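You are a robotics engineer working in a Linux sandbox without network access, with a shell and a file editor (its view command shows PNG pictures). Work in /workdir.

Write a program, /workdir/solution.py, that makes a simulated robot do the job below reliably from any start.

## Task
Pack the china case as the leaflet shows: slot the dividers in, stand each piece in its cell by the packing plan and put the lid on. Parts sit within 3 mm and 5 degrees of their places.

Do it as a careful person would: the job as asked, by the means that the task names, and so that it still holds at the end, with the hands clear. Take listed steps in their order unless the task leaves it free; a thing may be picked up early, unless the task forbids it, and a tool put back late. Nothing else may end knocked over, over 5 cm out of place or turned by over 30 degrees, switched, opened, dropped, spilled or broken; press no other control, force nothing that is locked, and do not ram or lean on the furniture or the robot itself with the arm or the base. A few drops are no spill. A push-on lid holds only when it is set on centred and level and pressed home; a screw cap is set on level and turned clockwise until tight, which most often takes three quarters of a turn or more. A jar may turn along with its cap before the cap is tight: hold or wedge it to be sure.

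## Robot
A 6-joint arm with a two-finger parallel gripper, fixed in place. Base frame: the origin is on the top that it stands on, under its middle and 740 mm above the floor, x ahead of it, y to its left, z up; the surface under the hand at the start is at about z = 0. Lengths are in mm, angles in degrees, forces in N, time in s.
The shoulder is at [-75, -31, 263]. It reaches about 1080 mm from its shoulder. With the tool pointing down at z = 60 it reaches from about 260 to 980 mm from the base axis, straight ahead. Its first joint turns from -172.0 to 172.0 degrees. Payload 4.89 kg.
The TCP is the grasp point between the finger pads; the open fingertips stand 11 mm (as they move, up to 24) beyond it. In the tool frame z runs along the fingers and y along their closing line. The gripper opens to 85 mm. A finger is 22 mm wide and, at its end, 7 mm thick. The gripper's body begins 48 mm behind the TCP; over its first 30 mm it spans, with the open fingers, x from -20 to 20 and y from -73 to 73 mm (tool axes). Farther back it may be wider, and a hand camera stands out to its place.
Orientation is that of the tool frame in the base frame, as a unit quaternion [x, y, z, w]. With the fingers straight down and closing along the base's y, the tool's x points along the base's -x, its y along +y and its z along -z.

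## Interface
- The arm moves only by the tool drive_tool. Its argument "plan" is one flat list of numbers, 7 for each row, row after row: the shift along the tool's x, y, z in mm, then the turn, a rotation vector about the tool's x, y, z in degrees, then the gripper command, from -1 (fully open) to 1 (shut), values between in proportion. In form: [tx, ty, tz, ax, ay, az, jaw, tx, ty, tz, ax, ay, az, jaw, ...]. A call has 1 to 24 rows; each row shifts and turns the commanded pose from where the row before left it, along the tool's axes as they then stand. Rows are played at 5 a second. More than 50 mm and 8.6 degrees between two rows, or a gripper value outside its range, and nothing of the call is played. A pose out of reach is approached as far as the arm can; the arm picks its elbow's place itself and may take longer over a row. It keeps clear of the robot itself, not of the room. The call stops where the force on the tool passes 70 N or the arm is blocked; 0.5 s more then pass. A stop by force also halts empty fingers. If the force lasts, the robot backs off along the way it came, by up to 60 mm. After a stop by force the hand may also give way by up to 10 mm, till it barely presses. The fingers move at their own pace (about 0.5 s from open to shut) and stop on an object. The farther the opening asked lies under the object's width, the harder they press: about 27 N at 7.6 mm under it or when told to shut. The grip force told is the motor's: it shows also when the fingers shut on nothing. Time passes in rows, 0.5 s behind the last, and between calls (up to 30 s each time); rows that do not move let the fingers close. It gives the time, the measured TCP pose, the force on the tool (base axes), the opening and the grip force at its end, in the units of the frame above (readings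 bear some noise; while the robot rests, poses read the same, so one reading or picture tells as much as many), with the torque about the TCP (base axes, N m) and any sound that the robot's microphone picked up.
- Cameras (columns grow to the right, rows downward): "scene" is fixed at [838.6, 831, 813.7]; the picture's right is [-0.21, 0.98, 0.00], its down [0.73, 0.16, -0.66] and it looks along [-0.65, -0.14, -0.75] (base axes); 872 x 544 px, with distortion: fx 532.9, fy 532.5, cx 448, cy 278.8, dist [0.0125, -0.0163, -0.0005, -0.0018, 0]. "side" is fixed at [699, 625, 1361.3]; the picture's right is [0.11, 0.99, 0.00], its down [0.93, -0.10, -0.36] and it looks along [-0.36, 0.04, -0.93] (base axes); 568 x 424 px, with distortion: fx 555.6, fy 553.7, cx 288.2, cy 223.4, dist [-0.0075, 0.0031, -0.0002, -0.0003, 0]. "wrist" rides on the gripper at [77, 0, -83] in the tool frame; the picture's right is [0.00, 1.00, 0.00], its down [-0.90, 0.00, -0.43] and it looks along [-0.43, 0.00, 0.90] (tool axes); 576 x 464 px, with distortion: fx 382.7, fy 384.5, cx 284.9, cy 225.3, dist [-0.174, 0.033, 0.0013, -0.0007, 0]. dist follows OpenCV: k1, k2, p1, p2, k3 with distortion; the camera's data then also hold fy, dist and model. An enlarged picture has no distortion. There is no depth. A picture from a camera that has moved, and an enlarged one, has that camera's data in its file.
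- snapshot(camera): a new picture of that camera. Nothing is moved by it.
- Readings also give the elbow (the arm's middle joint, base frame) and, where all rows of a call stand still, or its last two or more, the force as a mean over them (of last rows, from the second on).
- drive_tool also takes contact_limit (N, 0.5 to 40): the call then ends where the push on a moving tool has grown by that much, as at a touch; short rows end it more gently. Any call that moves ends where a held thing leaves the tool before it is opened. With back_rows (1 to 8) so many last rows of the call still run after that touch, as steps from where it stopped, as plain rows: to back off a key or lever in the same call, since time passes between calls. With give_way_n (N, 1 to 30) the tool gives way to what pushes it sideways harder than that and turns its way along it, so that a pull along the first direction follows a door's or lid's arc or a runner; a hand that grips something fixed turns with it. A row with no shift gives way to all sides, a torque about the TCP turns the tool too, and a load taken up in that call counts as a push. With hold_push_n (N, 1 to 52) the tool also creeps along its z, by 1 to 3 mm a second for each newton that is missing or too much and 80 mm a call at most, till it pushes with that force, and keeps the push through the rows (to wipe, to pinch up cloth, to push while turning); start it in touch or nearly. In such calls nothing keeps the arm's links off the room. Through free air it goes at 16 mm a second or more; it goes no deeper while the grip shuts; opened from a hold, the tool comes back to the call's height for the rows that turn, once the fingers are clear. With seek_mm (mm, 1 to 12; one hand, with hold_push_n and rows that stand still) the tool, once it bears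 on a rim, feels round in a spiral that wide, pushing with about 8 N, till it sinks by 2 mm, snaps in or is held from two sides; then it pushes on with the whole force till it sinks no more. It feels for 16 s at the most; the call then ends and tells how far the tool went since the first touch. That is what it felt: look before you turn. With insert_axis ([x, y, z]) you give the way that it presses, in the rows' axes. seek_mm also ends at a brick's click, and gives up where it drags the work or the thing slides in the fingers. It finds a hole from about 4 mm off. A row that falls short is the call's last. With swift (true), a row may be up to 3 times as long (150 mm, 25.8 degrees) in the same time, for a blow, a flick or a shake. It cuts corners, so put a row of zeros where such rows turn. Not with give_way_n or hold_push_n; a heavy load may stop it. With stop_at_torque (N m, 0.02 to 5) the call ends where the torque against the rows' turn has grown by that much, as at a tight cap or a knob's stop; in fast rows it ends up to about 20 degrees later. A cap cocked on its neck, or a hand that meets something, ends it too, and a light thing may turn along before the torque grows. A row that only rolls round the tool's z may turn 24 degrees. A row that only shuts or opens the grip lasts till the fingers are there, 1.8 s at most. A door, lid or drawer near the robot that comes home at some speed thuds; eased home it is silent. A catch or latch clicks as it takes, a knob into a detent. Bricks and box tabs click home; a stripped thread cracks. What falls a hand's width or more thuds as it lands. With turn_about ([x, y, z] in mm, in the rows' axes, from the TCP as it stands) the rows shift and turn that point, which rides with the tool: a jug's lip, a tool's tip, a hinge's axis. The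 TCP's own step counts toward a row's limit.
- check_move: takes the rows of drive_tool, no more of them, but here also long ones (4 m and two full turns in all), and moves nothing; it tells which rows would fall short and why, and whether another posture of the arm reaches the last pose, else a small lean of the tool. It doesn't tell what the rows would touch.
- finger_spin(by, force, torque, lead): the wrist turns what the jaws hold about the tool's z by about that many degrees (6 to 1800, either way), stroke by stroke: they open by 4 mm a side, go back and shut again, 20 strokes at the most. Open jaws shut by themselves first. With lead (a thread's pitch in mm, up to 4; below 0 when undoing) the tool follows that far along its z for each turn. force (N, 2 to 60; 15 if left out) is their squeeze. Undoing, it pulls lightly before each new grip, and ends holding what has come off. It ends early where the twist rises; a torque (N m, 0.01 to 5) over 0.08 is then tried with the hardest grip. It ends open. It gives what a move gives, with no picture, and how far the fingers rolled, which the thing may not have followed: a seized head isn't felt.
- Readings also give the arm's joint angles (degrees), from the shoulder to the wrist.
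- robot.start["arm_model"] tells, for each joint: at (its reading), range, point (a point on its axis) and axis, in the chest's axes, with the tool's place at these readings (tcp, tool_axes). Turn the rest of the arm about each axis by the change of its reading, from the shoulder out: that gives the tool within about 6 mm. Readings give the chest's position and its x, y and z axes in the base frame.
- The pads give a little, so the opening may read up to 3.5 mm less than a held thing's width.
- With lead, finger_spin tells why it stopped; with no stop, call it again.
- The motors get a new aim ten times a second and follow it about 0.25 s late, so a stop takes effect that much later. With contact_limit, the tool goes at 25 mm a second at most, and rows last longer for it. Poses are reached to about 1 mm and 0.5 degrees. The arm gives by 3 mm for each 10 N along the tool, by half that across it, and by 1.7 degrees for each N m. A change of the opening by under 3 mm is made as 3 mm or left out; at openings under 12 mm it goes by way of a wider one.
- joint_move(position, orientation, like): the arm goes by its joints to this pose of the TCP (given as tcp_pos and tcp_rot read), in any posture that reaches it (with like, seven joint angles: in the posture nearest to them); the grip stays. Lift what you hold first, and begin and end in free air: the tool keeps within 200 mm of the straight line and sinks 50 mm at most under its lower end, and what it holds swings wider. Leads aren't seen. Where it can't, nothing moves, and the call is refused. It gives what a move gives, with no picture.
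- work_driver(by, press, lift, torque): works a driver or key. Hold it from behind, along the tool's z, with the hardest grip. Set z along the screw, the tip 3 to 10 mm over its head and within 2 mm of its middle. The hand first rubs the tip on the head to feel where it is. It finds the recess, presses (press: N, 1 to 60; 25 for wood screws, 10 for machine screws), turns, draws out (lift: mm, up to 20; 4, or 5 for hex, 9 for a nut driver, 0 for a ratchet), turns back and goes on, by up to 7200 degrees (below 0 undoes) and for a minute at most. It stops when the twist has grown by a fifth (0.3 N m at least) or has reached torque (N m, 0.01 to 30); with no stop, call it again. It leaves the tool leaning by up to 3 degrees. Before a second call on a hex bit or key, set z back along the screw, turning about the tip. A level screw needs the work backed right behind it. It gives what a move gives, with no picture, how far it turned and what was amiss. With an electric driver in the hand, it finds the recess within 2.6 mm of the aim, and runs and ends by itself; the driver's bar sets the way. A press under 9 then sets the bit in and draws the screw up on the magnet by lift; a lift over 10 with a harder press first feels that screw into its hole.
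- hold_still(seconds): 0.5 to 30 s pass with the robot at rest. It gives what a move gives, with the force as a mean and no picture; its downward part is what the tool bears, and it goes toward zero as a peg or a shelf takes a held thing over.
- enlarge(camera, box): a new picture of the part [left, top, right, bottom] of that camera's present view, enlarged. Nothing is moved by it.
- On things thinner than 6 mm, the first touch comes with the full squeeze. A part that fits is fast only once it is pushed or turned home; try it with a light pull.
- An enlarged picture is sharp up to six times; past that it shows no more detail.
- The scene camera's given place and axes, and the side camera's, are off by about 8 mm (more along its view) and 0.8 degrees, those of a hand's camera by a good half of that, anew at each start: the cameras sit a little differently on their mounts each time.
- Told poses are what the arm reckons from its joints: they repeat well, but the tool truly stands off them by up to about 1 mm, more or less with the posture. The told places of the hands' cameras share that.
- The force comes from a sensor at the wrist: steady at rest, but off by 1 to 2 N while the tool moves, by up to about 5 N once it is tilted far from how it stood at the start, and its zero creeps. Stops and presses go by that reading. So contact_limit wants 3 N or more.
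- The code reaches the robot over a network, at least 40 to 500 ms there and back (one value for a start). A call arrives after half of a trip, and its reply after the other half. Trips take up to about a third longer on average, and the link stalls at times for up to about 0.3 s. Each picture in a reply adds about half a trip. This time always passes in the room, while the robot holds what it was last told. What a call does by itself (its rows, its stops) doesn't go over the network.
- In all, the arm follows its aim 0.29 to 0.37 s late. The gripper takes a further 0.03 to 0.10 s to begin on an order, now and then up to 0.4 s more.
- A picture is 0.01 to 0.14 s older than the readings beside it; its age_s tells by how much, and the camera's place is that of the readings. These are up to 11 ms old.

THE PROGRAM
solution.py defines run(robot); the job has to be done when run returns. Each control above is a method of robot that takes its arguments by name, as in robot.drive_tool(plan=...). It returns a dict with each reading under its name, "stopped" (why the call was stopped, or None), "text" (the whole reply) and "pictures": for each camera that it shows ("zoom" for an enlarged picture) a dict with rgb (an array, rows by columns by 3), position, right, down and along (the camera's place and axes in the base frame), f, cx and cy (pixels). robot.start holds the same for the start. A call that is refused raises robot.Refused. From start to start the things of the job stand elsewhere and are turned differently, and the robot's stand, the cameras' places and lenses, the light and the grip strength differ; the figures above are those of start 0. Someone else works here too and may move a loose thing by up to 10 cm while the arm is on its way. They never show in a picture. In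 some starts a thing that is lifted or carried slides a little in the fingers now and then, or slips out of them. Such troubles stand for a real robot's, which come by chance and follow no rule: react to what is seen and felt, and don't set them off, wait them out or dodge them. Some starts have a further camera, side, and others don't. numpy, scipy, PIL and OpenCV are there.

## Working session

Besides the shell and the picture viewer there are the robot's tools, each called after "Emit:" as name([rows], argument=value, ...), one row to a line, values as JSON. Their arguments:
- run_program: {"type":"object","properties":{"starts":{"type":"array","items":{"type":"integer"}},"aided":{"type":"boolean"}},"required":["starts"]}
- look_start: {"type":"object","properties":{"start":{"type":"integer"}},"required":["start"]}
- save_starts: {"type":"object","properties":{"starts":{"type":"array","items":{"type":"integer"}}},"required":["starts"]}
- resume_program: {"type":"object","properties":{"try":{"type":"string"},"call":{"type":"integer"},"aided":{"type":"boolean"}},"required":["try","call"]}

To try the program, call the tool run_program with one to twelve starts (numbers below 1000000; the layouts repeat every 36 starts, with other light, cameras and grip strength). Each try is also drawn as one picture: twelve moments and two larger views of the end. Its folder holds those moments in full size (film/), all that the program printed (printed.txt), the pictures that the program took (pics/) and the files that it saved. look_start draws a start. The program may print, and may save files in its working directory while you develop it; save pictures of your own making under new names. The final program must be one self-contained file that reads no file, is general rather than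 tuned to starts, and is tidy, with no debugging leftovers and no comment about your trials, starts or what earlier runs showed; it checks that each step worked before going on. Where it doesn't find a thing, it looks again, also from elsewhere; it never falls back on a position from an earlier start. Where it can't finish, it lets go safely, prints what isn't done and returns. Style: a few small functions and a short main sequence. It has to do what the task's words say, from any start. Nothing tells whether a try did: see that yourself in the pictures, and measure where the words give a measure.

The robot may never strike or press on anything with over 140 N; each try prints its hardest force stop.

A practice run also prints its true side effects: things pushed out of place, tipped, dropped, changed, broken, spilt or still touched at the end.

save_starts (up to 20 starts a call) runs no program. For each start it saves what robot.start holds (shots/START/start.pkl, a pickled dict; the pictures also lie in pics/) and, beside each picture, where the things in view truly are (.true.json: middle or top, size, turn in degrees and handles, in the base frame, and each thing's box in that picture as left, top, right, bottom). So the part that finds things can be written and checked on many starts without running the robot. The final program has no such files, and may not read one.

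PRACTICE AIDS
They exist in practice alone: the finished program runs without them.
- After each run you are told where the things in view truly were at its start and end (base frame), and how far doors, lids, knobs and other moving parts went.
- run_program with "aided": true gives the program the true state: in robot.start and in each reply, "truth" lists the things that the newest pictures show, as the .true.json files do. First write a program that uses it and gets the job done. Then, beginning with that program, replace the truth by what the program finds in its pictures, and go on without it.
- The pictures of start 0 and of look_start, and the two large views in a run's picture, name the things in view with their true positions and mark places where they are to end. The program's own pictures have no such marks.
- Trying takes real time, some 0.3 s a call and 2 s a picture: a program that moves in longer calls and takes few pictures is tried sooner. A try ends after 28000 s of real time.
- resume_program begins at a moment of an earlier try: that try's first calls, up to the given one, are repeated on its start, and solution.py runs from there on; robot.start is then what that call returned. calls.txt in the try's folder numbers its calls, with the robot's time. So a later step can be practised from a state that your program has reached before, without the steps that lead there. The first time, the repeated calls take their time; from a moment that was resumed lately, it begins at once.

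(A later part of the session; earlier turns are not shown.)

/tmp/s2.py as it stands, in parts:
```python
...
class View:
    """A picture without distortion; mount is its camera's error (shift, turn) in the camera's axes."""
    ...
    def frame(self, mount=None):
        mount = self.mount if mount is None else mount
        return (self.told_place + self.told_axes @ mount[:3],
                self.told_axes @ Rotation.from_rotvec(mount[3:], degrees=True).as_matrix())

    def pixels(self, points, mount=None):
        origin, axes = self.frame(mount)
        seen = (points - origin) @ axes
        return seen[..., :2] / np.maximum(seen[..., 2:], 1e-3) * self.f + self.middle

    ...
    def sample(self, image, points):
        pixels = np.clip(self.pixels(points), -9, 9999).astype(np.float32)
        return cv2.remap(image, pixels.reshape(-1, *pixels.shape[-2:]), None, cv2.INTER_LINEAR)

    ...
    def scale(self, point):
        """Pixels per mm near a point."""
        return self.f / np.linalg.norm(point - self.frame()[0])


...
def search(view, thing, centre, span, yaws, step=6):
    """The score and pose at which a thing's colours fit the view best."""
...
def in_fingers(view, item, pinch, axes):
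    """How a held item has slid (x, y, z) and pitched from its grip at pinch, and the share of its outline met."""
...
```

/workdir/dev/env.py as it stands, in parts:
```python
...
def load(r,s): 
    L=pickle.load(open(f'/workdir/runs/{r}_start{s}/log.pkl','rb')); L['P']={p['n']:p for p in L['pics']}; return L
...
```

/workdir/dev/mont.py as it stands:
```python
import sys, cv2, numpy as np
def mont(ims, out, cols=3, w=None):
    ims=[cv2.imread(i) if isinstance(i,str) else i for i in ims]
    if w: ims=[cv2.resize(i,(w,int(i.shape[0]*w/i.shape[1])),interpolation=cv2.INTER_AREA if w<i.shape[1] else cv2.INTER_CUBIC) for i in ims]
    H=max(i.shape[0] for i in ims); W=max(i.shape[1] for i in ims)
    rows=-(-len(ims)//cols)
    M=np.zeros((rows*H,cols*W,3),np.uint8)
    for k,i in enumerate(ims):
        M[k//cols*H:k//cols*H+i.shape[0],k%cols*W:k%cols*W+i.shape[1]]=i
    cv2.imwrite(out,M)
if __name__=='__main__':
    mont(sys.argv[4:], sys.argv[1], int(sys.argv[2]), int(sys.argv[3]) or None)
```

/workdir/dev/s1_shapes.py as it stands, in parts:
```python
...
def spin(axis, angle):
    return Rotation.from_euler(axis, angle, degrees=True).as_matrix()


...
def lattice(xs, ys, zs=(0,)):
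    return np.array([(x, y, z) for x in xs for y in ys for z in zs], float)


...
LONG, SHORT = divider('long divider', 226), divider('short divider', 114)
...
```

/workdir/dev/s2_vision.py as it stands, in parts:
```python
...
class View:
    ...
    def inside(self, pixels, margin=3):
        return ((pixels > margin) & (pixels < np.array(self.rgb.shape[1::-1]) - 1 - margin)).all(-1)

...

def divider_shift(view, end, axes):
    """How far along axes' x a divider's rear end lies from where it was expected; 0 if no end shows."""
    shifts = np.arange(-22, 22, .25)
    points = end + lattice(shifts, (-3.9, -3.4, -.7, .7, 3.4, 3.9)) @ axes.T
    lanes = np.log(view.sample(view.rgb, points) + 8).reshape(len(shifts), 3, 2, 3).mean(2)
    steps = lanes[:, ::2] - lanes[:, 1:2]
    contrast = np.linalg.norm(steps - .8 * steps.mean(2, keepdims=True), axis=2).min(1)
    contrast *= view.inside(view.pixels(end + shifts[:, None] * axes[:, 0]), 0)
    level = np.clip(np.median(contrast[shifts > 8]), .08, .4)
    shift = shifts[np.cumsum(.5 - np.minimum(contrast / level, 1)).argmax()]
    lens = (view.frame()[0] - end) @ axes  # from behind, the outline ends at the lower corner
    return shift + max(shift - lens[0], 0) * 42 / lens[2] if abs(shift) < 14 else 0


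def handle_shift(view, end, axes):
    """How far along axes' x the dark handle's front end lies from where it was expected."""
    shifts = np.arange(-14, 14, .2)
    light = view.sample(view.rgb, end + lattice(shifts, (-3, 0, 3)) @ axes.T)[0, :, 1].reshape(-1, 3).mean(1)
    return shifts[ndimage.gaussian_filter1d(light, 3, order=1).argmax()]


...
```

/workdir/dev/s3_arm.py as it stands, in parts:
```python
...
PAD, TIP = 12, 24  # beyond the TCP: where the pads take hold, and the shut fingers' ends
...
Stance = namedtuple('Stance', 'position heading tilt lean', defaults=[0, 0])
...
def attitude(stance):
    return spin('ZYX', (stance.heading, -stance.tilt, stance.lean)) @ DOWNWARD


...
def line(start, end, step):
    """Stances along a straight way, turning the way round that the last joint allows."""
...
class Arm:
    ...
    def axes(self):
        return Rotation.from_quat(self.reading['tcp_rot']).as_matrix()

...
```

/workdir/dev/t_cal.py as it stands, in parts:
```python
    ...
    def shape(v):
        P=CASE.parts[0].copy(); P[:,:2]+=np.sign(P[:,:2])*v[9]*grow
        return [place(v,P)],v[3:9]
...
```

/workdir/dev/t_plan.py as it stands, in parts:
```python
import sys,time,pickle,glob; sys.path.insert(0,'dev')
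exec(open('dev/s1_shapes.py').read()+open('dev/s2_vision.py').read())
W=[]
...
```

```bash
cd /workdir; cat dev/s5_hands.py dev/s6_job.py; cat dev/build.sh
```

```text
# ---------------------------------------------------------------- handling

TILTS = (0, -10, -20, 10, -30, 20, -38, -45)
UP = np.array([0, 0, 1])


def grips(item, foot, headings):
    """Stances at which an upright item can be taken; the hand tilts only for want of reach or room."""
    return (grip_stance(place((*foot[:2], heading), item.pinch + [0, 0, foot[2]]), heading, tilt)
            for tilt in TILTS for heading in headings)


def approach(bench, stances, opening):
    """Open the fingers and bring them over the first stance that will do."""
    stance = bench.choose((s for s in stances if not any(alike(s, blocked) for blocked in bench.blocked)), opening, 3)
    note('approach', stance.position.round(), np.round(stance[1:]))
    bench.arm.set_opening(opening)
    bench.go(lifted(stance, 50))
    return stance


def take(bench, item, stance, lift=None, side=UP):
    """Come round an item from that side, grip it and lift it."""
    arm = bench.arm
    arm.move(stance._replace(position=stance.position + 45 * side))
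    arm.feel_down(stance)
    if (arm.position - stance.position) @ side > 2.5:
        bench.blocked.append(stance)
        raise Setback(f'something is in the way at the {item.name}')
    require(arm.grip() and -4.5 < arm.reading['opening'] - item.width < 1.7, f'the fingers missed the {item.name}')
    bench.held = item, stance
    note('gripped', item.name)
    require(arm.move(lifted(stance, lift or TRAVEL - stance.position[2]), step=20), f'the {item.name} slipped out of the fingers')


def carry(bench, spot, turns):
    """Bring the held item to the case and look how it lies in the fingers. Gives the stance that seats it at spot."""
    arm, (item, taken) = bench.arm, bench.held

    def seat(heading, slid=np.zeros(4)):
        pinch = item.pinch - spin('y', -slid[3]) @ slid[:3] + [0, 0, spot[2]]
        return grip_stance(place((*place(bench.case, spot)[:2], heading), pinch), heading, taken.tilt + slid[3])

    headings = sorted(bench.case[2] + np.array(turns), key=lambda heading: abs(wrap(heading - taken.heading)))
    heading = bench.choose((at_height(seat(h), TRAVEL) for h in headings if abs(posture(seat(h))[1]) < 155), item.width).heading
    lens = attitude(Stance(None, 0, taken.tilt)) @ [77, 0, -83]
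    ahead = lens[0] + (TRAVEL + lens[2] - RIM) * np.tan(np.radians(25 + taken.tilt))
    bench.go(bench.choose((Stance(place((*bench.case[:2], heading), [-ahead * part, 0, TRAVEL + up]), heading, taken.tilt)
                           for part in (1, .6, 0) for up in (0, 50)), item.width))
    view = arm.look()
    require(item is COVER or stands_still(view, bench.case), 'the case has moved')
    level = arm.axes @ attitude(Stance(None, 0, taken.tilt)).T
    slid, met = in_fingers(view, item, arm.position + PAD * arm.axes[:, 2], level)
    note('slid', item.name, slid.round(1), round(met, 2), taken.tilt)
    require(item.end or met > .55, f'the {item.name} does not sit right in the fingers')
    bench.go(at_height(seat(heading, slid), TRAVEL))
    return seat(heading, slid)


def insert(bench, seat, depth, spare):
    """Lower the held item into a snug seat this deep, feeling for the way in if it lands on the rim."""
    arm, over = bench.arm, lifted(seat, depth + 12)
    if arm.feel_down(over) > 2.5:
        return False
    arm.settle(over)
    left = arm.feel_down(lifted(seat, -2), step=2, force=3) - 2
    for size in (1, 1.6, 2.4):
        if left < spare or arm.reading['opening'] < 1.5:
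            break
        arm.wiggle(size, seat)
        left = arm.feel_down(at_height(arm.stance, seat.position[2] - 2), step=2, force=3) - 2
        note('wiggled', size, round(left, 1))
    note('seated', round(left, 1))
    return left < spare


def let_go(bench, spread=10):
    arm = bench.arm
    arm.set_opening(arm.reading['opening'] + spread)
    bench.held = None
    if arm.position[2] < TRAVEL:
        arm.move(at_height(arm.stance, TRAVEL), step=20)


def set_down(bench, seat):
    """Lower the held item until it stands at seat, and leave it there."""
    arm, name = bench.arm, bench.held[0].name
    if arm.position[2] > seat.position[2] + 10:
        require(arm.feel_down(lifted(seat, 7)) < 2.5, f'something is in the way of the {name}')
    left = arm.feel_down(lifted(seat, -7), step=1.5, force=3) - 7
    note('placed', round(left, 1))
    require(arm.reading['stopped'], f'the {name} finds no floor')
    let_go(bench)


def press(bench, point, heading):
    """Press on a point with the shut fingers. Gives how much too high it stays."""
    arm, aim = bench.arm, Stance(point + [0, 0, TIP], heading)
    arm.set_opening(0)
    aim = bench.choose((aim, aim._replace(heading=heading + 180)), 0, -5)
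    bench.go(lifted(aim, 45))
    arm.feel_down(lifted(aim, 6), force=8)
    left = arm.feel_down(lifted(aim, -4), step=1, force=10) - 4
    arm.move(at_height(aim, TRAVEL), step=20)
    note('pressed', round(left, 1))
    return left


def put_back(bench):
    """Return what is still held to where it was taken, and open the hand."""
    arm = bench.arm
    if bench.held and arm.grip():
        item, taken = bench.held
        arm.move(at_height(arm.stance, TRAVEL), step=10)
        bench.go(at_height(taken, TRAVEL))
        if item is LONG or item is SHORT:
            insert(bench, taken, 12, 3)
        arm.feel_down(lifted(taken, -3), step=3, force=6)
    let_go(bench, 14)
    arm.set_opening(85)


# ---------------------------------------------------------------- what has fallen

RIGHTING = ((0, -50), (0, -43), (180, 35), (0, -58), (180, 24))  # turn and tilt of grips that can stand a piece up
OVERHANG, LEAN = 44, 63


def stand_up(bench, kind):
    """Stand a fallen piece on a bare spot and give that spot. One that lies badly is first laid down better."""
    def side_grips(pose, choices):
        return (grip_stance(place(pose, item.pinch), pose[2] + turn, *angles) for turn, *angles in choices)

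    others = [(turn, tilt, lean) for lean in (0, 12, -12) for tilt in (*TILTS, 35) for turn in (0, 180)]
    for _ in range(3):
        pose, item = bench.find_fallen(kind)
        spots = bench.bare_spots()
        grip = approach(bench, side_grips(pose, (*RIGHTING, *others)), item.width + 14)
        take(bench, item, grip)
        turn, headings = round(grip.heading - pose[2]), grip.heading + np.array(sorted(range(-180, 180, 20), key=abs))
        if (turn, grip.tilt) in RIGHTING and not grip.lean:
            tilt = grip.tilt + (SLOPE - 90 if turn else 90 - SLOPE)
            seats = (grip_stance(spot + [0, 0, 61], heading, tilt) for spot in spots for heading in headings)
        else:
            obstacles, tilt = bench.obstacles(), None
            handy = ((*spot[:2], heading) for spot in spots for heading in headings
                     for later in side_grips((*spot[:2], heading), RIGHTING[:1])
                     if abs(posture(later)[1]) < 140 and in_reach(later) and bench.room([later], 60, obstacles) > 12)
            seats = (next(side_grips(laid, [(turn, *grip[2:])])) for laid in handy)
        seat = bench.choose(seats, item.width + 10, 8)
        bench.go(at_height(seat, TRAVEL))
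        set_down(bench, seat)
        if tilt is not None:
            return (seat.position + PAD * attitude(seat)[:, 2]) * [1, 1, 0]
    raise Setback(f'the {item.name} cannot be stood up')


def rests_on_lid(lid, length):
    """Poses of a flat divider that juts out over the lid's side, each with a grip on the faces of that end."""
    for turn, half, offset in ((90, 67, 85), (270, 67, 85), (0, 123, 42), (180, 123, 42)):
        for aside in (offset, -offset):
            for lean in (LEAN, -LEAN):
                frame = lid + [0, 0, turn]
                pinch = place(frame, [13 - OVERHANG - half, aside - 3 * np.sign(lean), 61])
                middle = place(frame, [length / 2 - OVERHANG - half, aside, 0])
                yield np.array([*middle[:2], frame[2] + 180 * (lean > 0)]), grip_stance(pinch, frame[2], 0, lean)


def rack_again(bench, item, row):
    """Stand a fallen divider in the rack. It is laid on the lid first, so that a finger gets under its end."""
    def edge_grip(pose, turn, height=0):
        return grip_stance(place(pose, flat.pinch + [0, 0, height]), pose[2] + turn)

    arm, rack, length = bench.arm, bench.poses[RACK.name], np.ptp(item.bottom[:, 0])
    bench.find(LID)
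    pose, flat = bench.find_fallen(item.name)
    edges = approach(bench, (edge_grip(pose, turn) for turn in (0, 180)), flat.width + 11)
    rests = [(edge_grip(rest, edges.heading - pose[2], 42), faces) for rest, faces in rests_on_lid(bench.poses[LID.name], length)]
    chosen = bench.choose((faces for rest, faces in rests if in_reach(rest)), 52, 6)
    rest = next(rest for rest, faces in rests if faces is chosen)
    take(bench, flat, edges)
    bench.go(at_height(rest, TRAVEL))
    set_down(bench, rest)
    back, by_its_end = -attitude(chosen)[:, 2], item._replace(pinch=np.array([13 - length / 2, 0, 45]))
    seat = bench.choose((grip_stance(place((*place(rack, [along, row, 0])[:2], heading), by_its_end.pinch), heading)
                         for along in (0, length / 2 - 120, 120 - length / 2) for heading in (rack[2], rack[2] + 180)), 18, 3)
    arm.set_opening(52)
    bench.go(chosen._replace(position=chosen.position + 45 * back))
    take(bench, by_its_end, chosen, side=back)
    bench.held = by_its_end, seat
    bench.go(at_height(seat, TRAVEL))
    insert(bench, seat, 16, 6)
    let_go(bench)


# ---------------------------------------------------------------- the job

DIAGONALS = (45, 135, 225, 315)


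def survey(bench):
    """Find the things, the side of the case that bears the label, and how the wrist camera truly sits."""
    arm = bench.arm
    arm.move(at_height(arm.stance, ABOVE_ALL))
    fixed = [arm.look(camera) for camera in bench.cameras]
    for thing in (PLAN, LEAFLET, LID, RACK, CASE):
        score, pose = max((bench.glimpse(view, thing) for view in fixed), key=lambda found: found[0])
        note('glimpse', thing.name, round(score, 2), pose.round())
        if score > .45:
            bench.poses[thing.name] = pose
    bench.find(CASE, ABOVE_ALL)
    case, views = bench.case, []
    above = Stance(np.array([*case[:2], ABOVE_ALL]), 0)
    for turn in range(-150, 151, 60):
        bench.go(bench.choose((lifted(above._replace(heading=posture(above)[0] + turn), -down) for down in (0, 50, 100)), 85))
        views.append(arm.look())
    for side, back, height in ((90, 115, 200), (90, -10, 170), (-90, -10, 170), (-90, 115, 200)):
        bench.go(bench.choose((Stance(place(case + [0, 0, side + turn], [-back, 0, height + up]), case[2] + side + turn)
                               for up in (0, 50, 100) for turn in (0, 15, -15, 30, -30)), 85))
        views.append(arm.look())
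    case, mount, met = calibrate(views, case)
    note('calibrate', case.round(2), mount.round(2), met.round(2))
    require(met.min() > .45, 'the case did not stay in its place')
    arm.mount[:] = mount
    labels = [label_share(views, case + [0, 0, turn]) for turn in (0, 180)]
    note('labels', np.round(labels, 2))
    require(max(labels) > max(.1, 3 * min(labels)), 'the label on the case is not to be seen')
    bench.poses[CASE.name] = case + [0, 0, 180 * np.argmax(labels)]
    bench.find(LID)
    for view in views[:6]:
        bench.note_pieces(view)
    note('pieces', ' '.join('%s(%.0f,%.0f)' % (s.kind, *s.foot[:2]) for s in bench.loose))


def study_plan(bench):
    plans = (read_plan(view, bench.glimpse(view, PLAN)[1]) for view in bench.all_views())
    bench.plan = next(filter(None, plans), None)
    require(bench.plan, 'the packing plan cannot be read')


def take_divider(bench, item):
    for _ in range(3):
        view = bench.find(RACK)
        racked = spot_dividers(view, bench.poses[RACK.name])
        found = sorted((pose for seen, _, pose in racked if seen is item), key=lambda pose: apart(pose, SHOULDER_AT))
        if found:
            pose = refine([view], item, found[0], (5, 3, 2, 1), (3, 3, 1))[0]
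            return take(bench, item, approach(bench, grips(item, [*pose[:2], 0], (pose[2], pose[2] + 180)), item.width + 16))
        rack_again(bench, item, min(ROWS, key=[row for _, row, _ in racked].count))
    raise Setback(f'the {item.name} does not stay in the rack')


def press_home(bench, item, point, heading):
    """Press a part that was put in place; if the fingers meet nothing there, it isn't fitted."""
    left = press(bench, place(bench.case, point), bench.case[2] + heading)
    if left < -2.5:
        bench.fitted.discard((item.name, *point))
    require(abs(left) < 1.8, f'the {item.name} is not home')


def slot_divider(bench, item, along):
    point, turn = ((16, 0, RIM), 0) if item is LONG else ((along, 16, RIM), 90)
    bench.find(CASE)
    if (item.name, *point) not in bench.fitted:
        take_divider(bench, item)
        seat = carry(bench, [along, 0, FLOOR - 5], (turn, turn + 180))
        require(insert(bench, seat, RIM - FLOOR, 14), f'the {item.name} does not go into its slots')
        let_go(bench)
        bench.fitted.add((item.name, *point))
    press_home(bench, item, point, turn)


def bring_piece(bench, kind, cell):
    arm, item = bench.arm, KINDS[kind].item
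    foot = bench.claim_piece(kind)
    if foot is None:
        foot = stand_up(bench, kind)
    headings = arm.stance.heading + np.array(sorted(range(-180, 180, 8), key=abs))
    stance = approach(bench, grips(item, foot, headings), item.width + (11 if foot[2] else 16))
    found = [seen.foot for seen in spot_pieces(arm.look(), foot, 45, 1.25) if seen.kind == kind and apart(seen.foot, foot) < 20]
    require(found, f'the {item.name} is no longer there')
    take(bench, item, grip_stance(found[0] + item.pinch, *stance[1:]))
    set_down(bench, carry(bench, [*cell, FLOOR], DIAGONALS))


def centre_piece(bench, item, foot, cell):
    """Ease a piece over to the middle of its cell."""
    stance = approach(bench, grips(item, foot, bench.case[2] + np.array(DIAGONALS)), item.width + 10)
    take(bench, item, stance, lift=5)
    seat = stance._replace(position=stance.position + bench.cell_floor(cell) - foot)
    bench.arm.move(lifted(seat, 5))
    set_down(bench, seat)


def pack_piece(bench, number):
    """Look into the piece's cell, and do what is wanting, until it stands in the middle."""
    kind, cell = bench.plan[number]
    for allowed in (1.7, 1.7, 2, 2.3, 2.6):
        foot = piece_in_cell(bench.find(CASE), kind, bench.cell_floor(cell))
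        bench.packed.discard(cell)
        if foot is None:
            bring_piece(bench, kind, cell)
        elif apart(foot, bench.cell_floor(cell)) > allowed:
            centre_piece(bench, KINDS[kind].item, foot, cell)
        else:
            bench.loose = [seen for seen in bench.loose if apart(seen.foot, foot) > 28]
            return bench.packed.add(cell)
    raise Setback(f'the {KINDS[kind].item.name} does not stay in the middle of its cell')


def close_lid(bench):
    point = (0, 0, SHOULDER + 66)
    if (COVER.name, *point) not in bench.fitted:
        view = bench.find(CASE)
        feet = [(piece_in_cell(view, kind, bench.cell_floor(cell)), bench.cell_floor(cell)) for kind, cell in bench.plan]
        for number, (foot, middle) in enumerate(feet):
            if foot is None or apart(foot, middle) > 2.3:
                pack_piece(bench, number)
        bench.find(LID)
        pose = bench.poses[LID.name]
        take(bench, COVER, approach(bench, grips(COVER, [*pose[:2], 0], (pose[2], pose[2] + 180)), COVER.width + 20))
        require(insert(bench, carry(bench, [0, 0, SHOULDER], (0, 180)), RIM - SHOULDER, 3), 'the lid does not go on')
        let_go(bench, 20)
        del bench.poses[LID.name]
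        bench.fitted.add((COVER.name, *point))
    press_home(bench, COVER, point, 0)


def persist(bench, step, *details):
    """Do a step. After a setback: free the hand, look round there and try again. Gives the last setback, if any."""
    setback, bench.blocked = None, []
    for _ in range(7):
        try:
            if setback:
                put_back(bench)
                if bench.plan:
                    bench.note_pieces(bench.look_at(bench.arm.position, 280, bench.arm.stance.heading))
            return step(bench, *details)
        except Setback as error:
            note('SETBACK', error)
            setback = error
    return setback


def withdraw(bench):
    """End with the hand open, empty and clear."""
    arm = bench.arm
    try:
        put_back(bench)
    except Setback:
        arm.feel_down(at_height(arm.stance, TIP), step=3, force=6)
        let_go(bench)
    arm.move(at_height(arm.stance, ABOVE_ALL))


STEPS = [('finding the things', survey), ('reading the plan', study_plan), (LONG.name, slot_divider, LONG, 0),
         *((SHORT.name, slot_divider, SHORT, along) for along in (-PITCH, 0, PITCH)),
         *((KINDS[kind].item.name, pack_piece, number) for number, kind in enumerate(CONTENTS)),
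         (COVER.name, close_lid)]


def run(robot):
    bench = Bench(robot)
    for done, (_, *step) in enumerate(STEPS):
        setback = persist(bench, *step)
        if setback:
            print(f'Stopped, as {setback}. Not done: {", ".join(name for name, *_ in STEPS[done:])}.')
            break
    withdraw(bench)
#!/bin/bash
cd /workdir
if [ "$1" = dbg ]; then cat dev/s[1-9]_*.py dev/dbg.py $2 > solution.py; else cat dev/s[1-9]_*.py | grep -v '^ *note(' > solution.py; fi
python3 -m py_compile solution.py && wc -l solution.py
```

```bash
cd /workdir; cat dev/t_div.py dev/env.py dev/dbg.py dev/sum.py dev/ev.sh dev/lg.sh dev/show.py; ls runs
```

```text
exec(open('/workdir/dev/env.py').read())
import re
out=[]
for d in sorted(glob.glob('/workdir/runs/01[35]_*')):
    r,s=d.split('/')[-1].split('_start'); T=open(d+'/log.txt').read().split('\n'); L=None; row=[]
    for i,l in enumerate(T):
        if not re.match(r'# slid (long|short)',l): continue
        n=int(next(x for x in T[i::-1] if ' pic ' in x).split()[0]); item=LONG if 'long' in l else SHORT
        L=L or load(r,s)
        p=L['P'][n]; v=V(L,n); A=p['axes']; h=np.degrees(np.arctan2(-A[0,1],A[1,1])); tilt=round(np.degrees(np.arcsin(A[:,2]@spin('z',h)[:,0]))/10)*10
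        level=A@attitude(Stance(None,0,tilt)).T; pinch=p['pos']+PAD*A[:,2]
        val,met=in_fingers(v,item,pinch,level)
        tr=np.mean([[float(x) for x in m[1].split()] for l in T[i-4:i+7] for m in [re.search(item.name+r' \[(.*?)\] yaw',l)] if m and '|' in l],0)
        nom=np.array([12*np.sin(np.radians(tilt))-item.pinch[0],0,-10-12*np.cos(np.radians(tilt))])
        row.append('%d:%.1f/%.1f(y%.1f t%d)'%(n,val[0],(tr-nom)[0],val[1],tilt)); out.append(val[0]-(tr-nom)[0])
    if row: print(r,s,L['mount'][:3].round(1),*row[:4])
print(np.mean(out),np.std(out))
import sys,time,pickle,glob; sys.path.insert(0,'/workdir/dev')
from mont import *
def note(*a): pass
exec(''.join(open(f).read() for f in sorted(glob.glob('/workdir/dev/s[1-9]_*.py'))))
np.set_printoptions(precision=2,suppress=True,linewidth=170)
def load(r,s): 
    L=pickle.load(open(f'/workdir/runs/{r}_start{s}/log.pkl','rb')); L['P']={p['n']:p for p in L['pics']}; return L
def V(L,n): return View(L['P'][n]['pic'],L['mount'])


# ---------------------------------------------------------------- development only
import pickle, time, traceback
LOG = open('log.txt', 'w'); STATE = {}
np.set_printoptions(precision=2, suppress=True, linewidth=200)
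def note(*a):
    print('#', *a, file=LOG, flush=True); STATE['tag'] = str(a[0])
class Rec:
    def __init__(s, r):
        s.r = r; s.start = r.start; s.Refused = r.Refused; s.pics = []; s.n = 0; s.last = r.start; s.seen = {}
    def __getattr__(s, name):
        def f(**k):
            x = getattr(s.r, name)(**k); s.n += 1
            if name == 'check_move':
                if 'fall short' in x['text']: print('# NO', x['text'].split('(', 1)[-1][:90], file=LOG, flush=True)
                return x
            if 'tcp_pos' in x: s.last = x
            p = np.array(s.last['tcp_pos']); A = Rotation.from_quat(s.last['tcp_rot']).as_matrix(); h = np.degrees(np.arctan2(-A[0, 1], A[1, 1]))
            held = ''
            T = [t for t in x.get('truth') or [] if 'rack' not in t['name'] and t['name'] != 'china case']
            if T and s.last['grip_force'] > 5:
                t = min(T, key=lambda t: np.linalg.norm(t['centre'] - p))
                if np.linalg.norm(t['centre'] - p) < 90: held = '| %s %s yaw %.0f tilt %s' % (t['name'], np.round(spin('z', -h) @ (t['centre'] - p), 1), wrap(t['yaw'] - h, 180), t['tilt'])
            if name == 'enlarge':
                s.pics.append(dict(n=s.n, tag=STATE.get('tag'), camera=k['camera'], pic=x['pictures']['zoom'], truth=x.get('truth'), pos=p, axes=A, opening=s.last['opening']))
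                print(s.n, 'pic', k['camera'], held, file=LOG, flush=True)
            else:
                o = ' '.join('%s=%s' % (a[:7], b) for a, b in k.items() if a != 'plan')
                snd = [l for l in x['text'].split('\n') if 'sound' in l.lower() or 'heard' in l.lower() or 'short' in l.lower()]
                print(s.n, 't%.0f' % x['clock'], 'r%d' % (len(k.get('plan', [])) // 7), o, p, 'h%.1f' % h, 'F', x['ft_force'], 'T', x['ft_torque'], 'o', x['opening'], (x['stopped'] or '')[:50], *snd, held, file=LOG, flush=True)
            return x
        return f
_run, _Bench = run, Bench
class Bench(_Bench):
    def __init__(s, r):
        super().__init__(r); STATE['bench'] = s
def run(robot):
    rec = Rec(robot); t0 = time.process_time()
    try:
        _run(rec)
    except Exception:
        traceback.print_exc(file=LOG); print('CRASH', traceback.format_exc()[-300:])
    note('cpu', round(time.process_time() - t0))
    b = STATE['bench']
    STATE['bench'].arm.look('scene'); final_report(rec)
    pickle.dump(dict(pics=rec.pics, mount=b.arm.mount, poses=b.poses), open('log.pkl', 'wb')); LOG.close()
def final_report(rec):
    T = {}
    for p in rec.pics[-2:]:
        for t in p['truth'] or []: T[(t['name'], tuple(t['centre']))] = t
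    note('final', [(t['name'], t['centre'], t['yaw'], t['tilt']) for t in T.values()])
import sys,glob,re,pickle,numpy as np
for d in sorted(glob.glob('/workdir/runs/%s_*'%sys.argv[1]),key=lambda d:int(d.split('start')[-1])):
    try: T=open(d+'/log.txt').read().split('\n')
    except Exception as e: print(d,'no log'); continue
    print('==',d.split('/')[-1]); last=None; out=[]
    for i,l in enumerate(T):
        if l.startswith('# gripped') or ' o 85' in l or l.startswith('# approach'): last=None
        m=re.search(r'\| (.*?) \[(.*?)\] yaw (\S+) tilt (\S+)',l)
        if m:
            cur=np.array([*map(float,m[2].split()),float(m[4])])
            if last is not None and last[0]==m[1] and np.abs(cur-last[1]).max()>1.9 and ' o 0.0' not in l: out.append('  SHIFT@%s %s %s->%s'%(l.split()[0],m[1],last[1],cur))
            last=(m[1],cur)
        if re.match(r'# (SETBACK|wiggled|WARN)|Traceback|\S*(Error|Setback|Refused|StopIt)',l): out.append('  @%s %s'%(next((x.split()[0] for x in T[i::-1] if x[:1].isdigit()),''),l[:170]))
        if l.startswith('# slid'):
            v=np.array(re.search(r'\[(.*?)\]',l)[1].split(),float)
            if np.abs(v).max()>2.5: out.append('  '+l+'  '+next(x for x in T[i::-1] if ' pic ' in x).split('|')[-1])
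        if 'held thing left' in l: out.append('  SLIP '+l[:70])
        if l.startswith('# sits') and float(l.split()[-1])+float(l.split()[-2])>1.0:
            v=np.array(re.search(r'\[(.*?)\]',l)[1].split(),float)
            if np.hypot(*v)>1.5: out.append('  '+l)
    print('\n'.join(out[:int(sys.argv[2]) if len(sys.argv)>2 else 25]))
#!/bin/bash
# ev.sh RUN START [skip] [count]: events with call numbers
awk '/^[0-9]/{n=$1} /^# (guess|pin fal|SETB|gripped|placed|approach|WARN|NO|seated|wiggled)|Traceback|Error/{print n, $0}' /workdir/runs/$1_start$2/log.txt | sed 's/  */ /g; s/ # / /; s/fallen //' | cut -c1-100 | tail -n +${3:-1} | head -${4:-50}
#!/bin/bash
# lg.sh RUN START from to
awk -v a=$3 -v b=$4 '/^[0-9]/{n=$1} n>=a && n<=b' /workdir/runs/$1_start$2/log.txt | grep -v '^# go' | sed 's/insert_=\[[^]]*\]//; s/stopped in row/STOP/; s/: the force on the tool changed by*//; s/ T \[[^]]*\]//; s/  */ /g' | cut -c1-${5:-150}
import sys,pickle,glob; sys.path.insert(0,'/workdir/dev')
from mont import *
ims=[]
for a in sys.argv[3:]:
    if ':' in a:
        r,s=a.split(':'); P={p['n']:p for p in pickle.load(open(f'/workdir/runs/{r}_start{s}/log.pkl','rb'))['pics']}; continue
    n=min(P,key=lambda k:abs(k-int(a))); im=P[n]['pic']['rgb'][...,::-1].copy(); cv2.putText(im,f'{s}:{n}',(5,25),0,.9,(0,255,255),2); ims.append(im)
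mont(ims,'/workdir/v/a.png',int(sys.argv[1]),int(sys.argv[2]))
003_start1
004_start1
007_start1
008_start1
008_start12
008_start22
008_start25
009_start1
010_start1
011_start1
012_start0
012_start12
012_start16
012_start22
012_start23
012_start25
013_start0
013_start12
013_start22
013_start3
014_start1
015_start10
015_start11
015_start2
015_start3
015_start4
015_start5
015_start6
015_start7
015_start8
015_start9
016_start1
016_start2
016_start22
017_start0
017_start1
017_start22
018_start1
019_start0
019_start22
020_start1
020_start22
021_start0
021_start3
022_start0
022_start11
022_start22
023_start10
023_start11
023_start48
023_start49
023_start50
023_start52
023_start58
023_start9
```

```bash
cd /workdir; cat > dev/c_div.py <<'EOF'
exec(open('/workdir/dev/env.py').read())
import re
D=[]
for d in sorted(glob.glob('/workdir/runs/01[35]_*')+glob.glob('/workdir/runs/02[2-9]_*')):
    r,s=d.split('/')[-1].split('_start')
    try: T=open(d+'/log.txt').read().split('\n')
    except: continue
    L=None
    for i,l in enumerate(T):
        if not re.match(r'# slid (long|short)',l): continue
        n=int(next(x for x in T[i::-1] if ' pic ' in x).split()[0]); item=LONG if 'long' in l else SHORT
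        try: L=L or load(r,s)
        except: break
        p=L['P'][n]; A=p['axes']; h=np.degrees(np.arctan2(-A[0,1],A[1,1])); tilt=round(np.degrees(np.arcsin(A[:,2]@spin('z',h)[:,0]))/10)*10
        level=A@attitude(Stance(None,0,tilt)).T; pinch=p['pos']+PAD*A[:,2]
        tr=[[float(x) for x in m[1].split()]+[float(m[2])] for l in T[i-4:i+7] for m in [re.search(item.name+r' \[(.*?)\] yaw \S+ tilt (\S+)',l)] if m and '|' in l]
        if not tr: continue
        tr=np.mean(tr,0)
        nom=np.array([12*np.sin(np.radians(tilt))-item.pinch[0],0,-10-12*np.cos(np.radians(tilt))])
        D.append(dict(id=f'{r}:{s}:{n}',pic=p['pic'],mount=L['mount'],long=item is LONG,level=level,pinch=pinch,true=tr[:3]-nom,pitch=tr[3],tilt=tilt))
pickle.dump(D,open('/workdir/dev/div.pkl','wb')); print(len(D))
EOF
python3 dev/c_div.py
cat > dev/t_div.py <<'EOF'
exec(open('/workdir/dev/env.py').read())
D=pickle.load(open('/workdir/dev/div.pkl','rb')); E=[]
for d in D:
    item=LONG if d['long'] else SHORT
    val,met=in_fingers(View(d['pic'],d['mount']),item,d['pinch'],d['level']); e=val[0]-d['true'][0]; E.append(e)
    if abs(e)>1.3 or abs(d['true']).max()>2.5: print(d['id'],'L' if d['long'] else 'S',d['tilt'],'est %.1f'%val[0],'true',d['true'].round(1),'pitch',d['pitch'].round(1))
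E=np.array(E); print(len(E),np.median(E),np.std(E[abs(E)<3]),(abs(E)>1.5).sum())
EOF
python3 dev/t_div.py
```

```text
97
015:5:43 L 0 est 2.7 true [1.3 0.2 0.2] pitch 0.0
022:11:163 L 0 est -2.0 true [-0.8 -0.  -3.5] pitch 3.3
022:22:286 S -10 est -6.0 true [-6.1 -0.1  0.5] pitch 0.2
023:10:81 L 0 est -1.5 true [-0.1  0.1  0.1] pitch 0.1
023:11:81 L 0 est -2.4 true [-0.6  0.1 -1.6] pitch 2.2
023:11:166 S 0 est -0.4 true [-0.2  0.6 -2.5] pitch 2.7
023:48:126 S 0 est -0.8 true [ 0.2  0.  -3.4] pitch 3.7
023:50:82 L 0 est -2.6 true [-0.3 -0.2 -3.7] pitch 4.0
023:52:85 L 0 est -7.0 true [-1.2 -0.4  0.9] pitch 2.4
023:52:141 L 0 est -7.5 true [-0.7 -0.3  1.1] pitch 2.4
023:52:197 L 0 est -7.7 true [-1.6 -0.3 -2. ] pitch 5.4
023:52:251 L 0 est -6.7 true [-1.3 -0.3  0.9] pitch 2.4
023:52:306 L 0 est -7.5 true [-0.7 -0.4  1.3] pitch 2.4
023:52:361 L 0 est -7.0 true [-0.8 -0.1  0.9] pitch 2.6
023:52:415 L 0 est -7.2 true [-1.2 -0.3  0.5] pitch 2.8
023:58:82 L 0 est 0.2 true [ 0.7  0.2 -3.4] pitch 3.2
023:58:164 S 0 est -10.7 true [0.1 0.1 0.2] pitch 0.1
023:58:218 S 0 est -11.3 true [-0.5  0.1  0.2] pitch 0.2
023:58:273 S 0 est -10.8 true [ 0.2  0.1 -0.1] pitch 0.0
023:9:81 L 0 est 0.8 true [ 0.7 -0.4 -4. ] pitch 3.9
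97 -0.22136513660964982 0.593023152501581 12
```

```bash
cd /workdir; cat > dev/v_div.py <<'EOF'
exec(open('/workdir/dev/env.py').read())
D={d['id']:d for d in pickle.load(open('/workdir/dev/div.pkl','rb'))}
ims=[]
for k in sys.argv[1:]:
    d=D[k]; item=LONG if d['long'] else SHORT; v=View(d['pic'],d['mount'])
    im=d['pic']['rgb'][...,::-1].copy()
    e=d['pinch']+(np.array(item.end)-item.pinch+[d['true'][0],0,0])@d['level'].T
    px=v.pixels(e); S=im.shape[0]/464
    x,y=px.astype(int); pad=cv2.copyMakeBorder(im,200,200,200,200,0)
    w=int(70*S); c=pad[200+y-w:200+y+w,200+x-w:200+x+w]; c=cv2.resize(c,(400,400),interpolation=cv2.INTER_CUBIC)
    cv2.line(c,(100,200),(130,200),(0,0,255)); cv2.putText(c,k,(5,20),0,.6,(0,255,255),2)
    ims+= [cv2.resize(im,(400,400)),c]
    print(im.shape,px)
mont(ims,'/workdir/v/a.png',4,400)
EOF
python3 dev/v_div.py 023:52:85 023:58:164 023:50:82 023:11:81
```

```text
(461, 576, 3) [276.12  60.49]
(461, 576, 3) [272.97  55.83]
(461, 576, 3) [285.19 107.31]
(461, 576, 3) [292.91  88.28]
```

View /workdir/v/a.png

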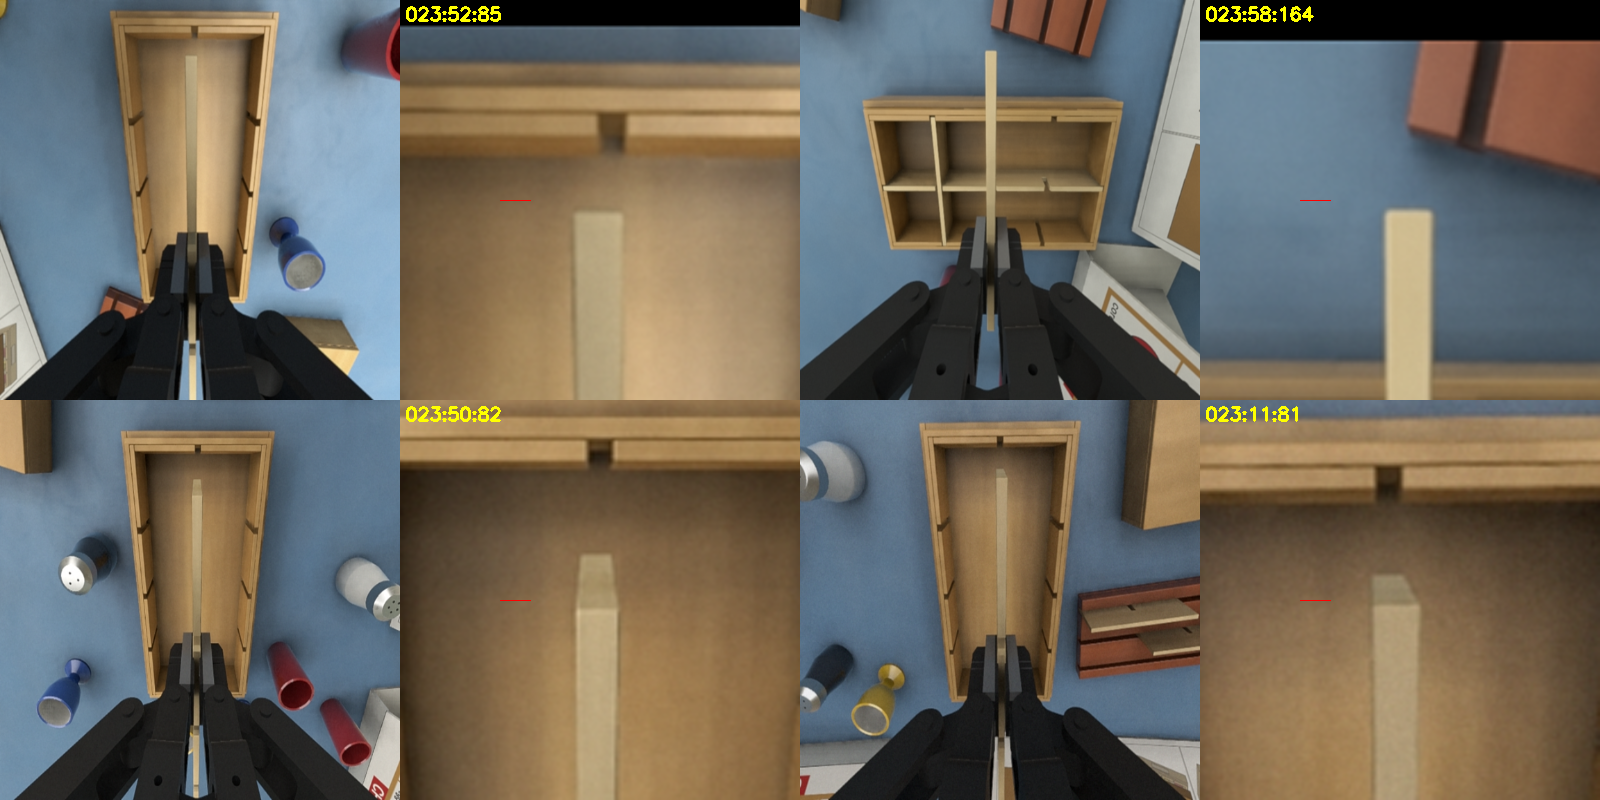

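```bash
cd /workdir; cat > /tmp/a.py <<'EOF'
exec(open('/workdir/dev/env.py').read())
D={d['id']:d for d in pickle.load(open('/workdir/dev/div.pkl','rb'))}
old=divider_shift
def divider_shift(view,end,axes):
    shifts = np.arange(-22, 22, .25)
    points = end + lattice(shifts, (-3.9, -3.4, -.7, .7, 3.4, 3.9)) @ axes.T
    lanes = np.log(view.sample(view.rgb, points) + 8).reshape(len(shifts), 3, 2, 3).mean(2)
    steps = lanes[:, ::2] - lanes[:, 1:2]
    contrast = np.linalg.norm(steps - .8 * steps.mean(2, keepdims=True), axis=2).min(1)
    print(contrast[::6].round(2), view.pixels(end), (view.frame()[0] - end) @ axes, view.scale(end))
    return old(view,end,axes)
for k in '023:52:85 023:58:164 023:50:82'.split():
    d=D[k]; item=LONG if d['long'] else SHORT
    print(k,d['mount'],in_fingers(View(d['pic'],d['mount']),item,d['pinch'],d['level']))
EOF
python3 /tmp/a.py
```

```text
[0.   0.   0.   0.   0.   0.   0.   0.01 0.02 0.02 0.04 0.09 0.04 0.03 0.04 0.09 0.08 0.08 0.08 0.08 0.08 0.08 0.07 0.07 0.08 0.08 0.08 0.08 0.07 0.08] [275.19  66.33] [ 2.01  1.39 78.15] 4.002114346825103
023:52:85 [ 1.54 -0.26  6.91  0.09  0.35 -0.13] (array([-7., -0., -0., -0.]), np.float64(0.4207920792079208))
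[0.   0.   0.   0.   0.   0.   0.   0.   0.16 0.26 0.31 0.32 0.07 0.04 0.03 0.25 0.49 0.49 0.49 0.49 0.49 0.49 0.5  0.34 0.17 0.22 0.18 0.2  0.26 0.3 ] [274.3   55.28] [ 4.04  1.69 86.08] 3.630442123069223
023:58:164 [ 1.59  5.23  0.05 -0.17  0.57 -0.43] (array([-10.75,   0.  ,   0.  ,  -0.  ]), np.float64(0.8809523809523809))
[0.01 0.01 0.01 0.01 0.   0.01 0.26 0.14 0.01 0.01 0.01 0.01 0.14 0.11 0.11 0.18 0.18 0.18 0.18 0.18 0.17 0.17 0.16 0.16 0.16 0.16 0.15 0.15 0.15 0.14] [283.17 108.47] [-8.51 -0.28 90.77] 3.4321057805702693
023:50:82 [-0.64 -3.28 -8.95 -0.16  0.28 -0.15] (array([-2.65, -0.  , -0.  ,  0.  ]), np.float64(0.7932960893854749))
```

```bash
cd /workdir; python3 - <<'EOF'
import re
p='dev/s2_vision.py'; s=open(p).read()
a=s.index('def divider_shift'); b=s.index('def handle_shift')
s=s[:a]+'''def divider_shift(view, end, axes):
    """How far along axes' x a divider's rear end lies from where it was expected; 0 if no end shows."""
    shifts = np.arange(-22, 22, .25)
    points = end + lattice(shifts, (-3.9, -3.4, -.7, .7, 3.4, 3.9)) @ axes.T
    lanes = np.log(view.sample(view.rgb, points) + 8).reshape(len(shifts), 3, 2, 3).mean(2)

    def differs(steps):
        return np.linalg.norm(steps - .8 * steps.mean(-1, keepdims=True), axis=-1)

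    contrast = differs(lanes[:, ::2] - lanes[:, 1:2]).min(1)
    foreign = differs(lanes[:, 1] - np.median(lanes[shifts > 12, 1], 0))
    shown = np.minimum(contrast / (foreign + .03) / 1.5, 1) * view.inside(view.pixels(end + shifts[:, None] * axes[:, 0]), 0)
    shift = shifts[np.cumsum(.5 - shown).argmax()]
    lens = (view.frame()[0] - end) @ axes  # from behind, the outline ends at the lower corner
    return shift + max(shift - lens[0], 0) * 42 / lens[2] if abs(shift) < 14 else 0


'''+s[b:]
open(p,'w').write(s)
EOF
python3 dev/t_div.py; grep -n "gripped long" -A8 runs/023_start50/log.txt | cut -c1-20,100-220; grep -n "gripped long" -A8 runs/023_start9/log.txt | cut -c1-20,100-220
```

```text
013:12:43 L 0 est -1.3 true [ 0.1  0.  -0.6] pitch 0.0
015:4:48 L 0 est 1.5 true [-1.  -0.2  0. ] pitch 0.2
015:5:43 L 0 est 2.7 true [1.3 0.2 0.2] pitch 0.0
015:7:113 S 0 est 1.8 true [ 0.1  0.2 -0.1] pitch 0.1
015:7:147 S 0 est 2.0 true [ 0.4  0.2 -0.1] pitch 0.0
022:11:163 L 0 est -2.0 true [-0.8 -0.  -3.5] pitch 3.3
022:22:286 S -10 est -5.8 true [-6.1 -0.1  0.5] pitch 0.2
023:11:81 L 0 est -2.4 true [-0.6  0.1 -1.6] pitch 2.2
023:11:166 S 0 est -0.0 true [-0.2  0.6 -2.5] pitch 2.7
023:48:83 L 0 est 1.4 true [-0.2  0.   0. ] pitch 0.1
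023:48:126 S 0 est -0.4 true [ 0.2  0.  -3.4] pitch 3.7
023:50:82 L 0 est -2.6 true [-0.3 -0.2 -3.7] pitch 4.0
023:58:82 L 0 est 0.2 true [ 0.7  0.2 -3.4] pitch 3.2
023:9:81 L 0 est 1.0 true [ 0.7 -0.4 -4. ] pitch 3.9
97 0.24470285570415345 0.7036293807225563 6
59:# gripped long di
60-76 t86 r7  [530.9der [ 36.3   0.8 -21.8] yaw 0 tilt 0
61-80 t92 r24  [ 581ivider [ 36.2  -0.6 -25.8] yaw 0 tilt 4
62-81 t94 r4  [ 589.vider [ 36.6  -0.  -25.8] yaw 0 tilt 4
63-82 pic wrist | lo
64-# still [0.16 0.1
65-# slid long divid
66-84 t96 r1  [ 579.divider [ 37.1  -0.2 -25.6] yaw 0 tilt 4
67-85 t99 r13 contac  | long divider [ 36.5  -0.7 -26.3] yaw 0 tilt 4
58:# gripped long di
59-75 t74 r7  [530.7ider [ 39.3   0.  -21.8] yaw -0 tilt 0
60-79 t80 r24  [563. divider [ 37.8   0.4 -25.7] yaw -0 tilt 4
61-80 t83 r15  [ 583ng divider [ 37.7  -0.3 -25.5] yaw 0 tilt 4
62-81 pic wrist | lo
63-# still [ 0.34  0
64-# slid long divid
65-83 t85 r1  [ 602.ng divider [ 38.   -0.5 -26.2] yaw 0 tilt 4
66-84 t88 r14 contac.0  | long divider [ 37.2  -0.5 -26.4] yaw 0 tilt 4
```

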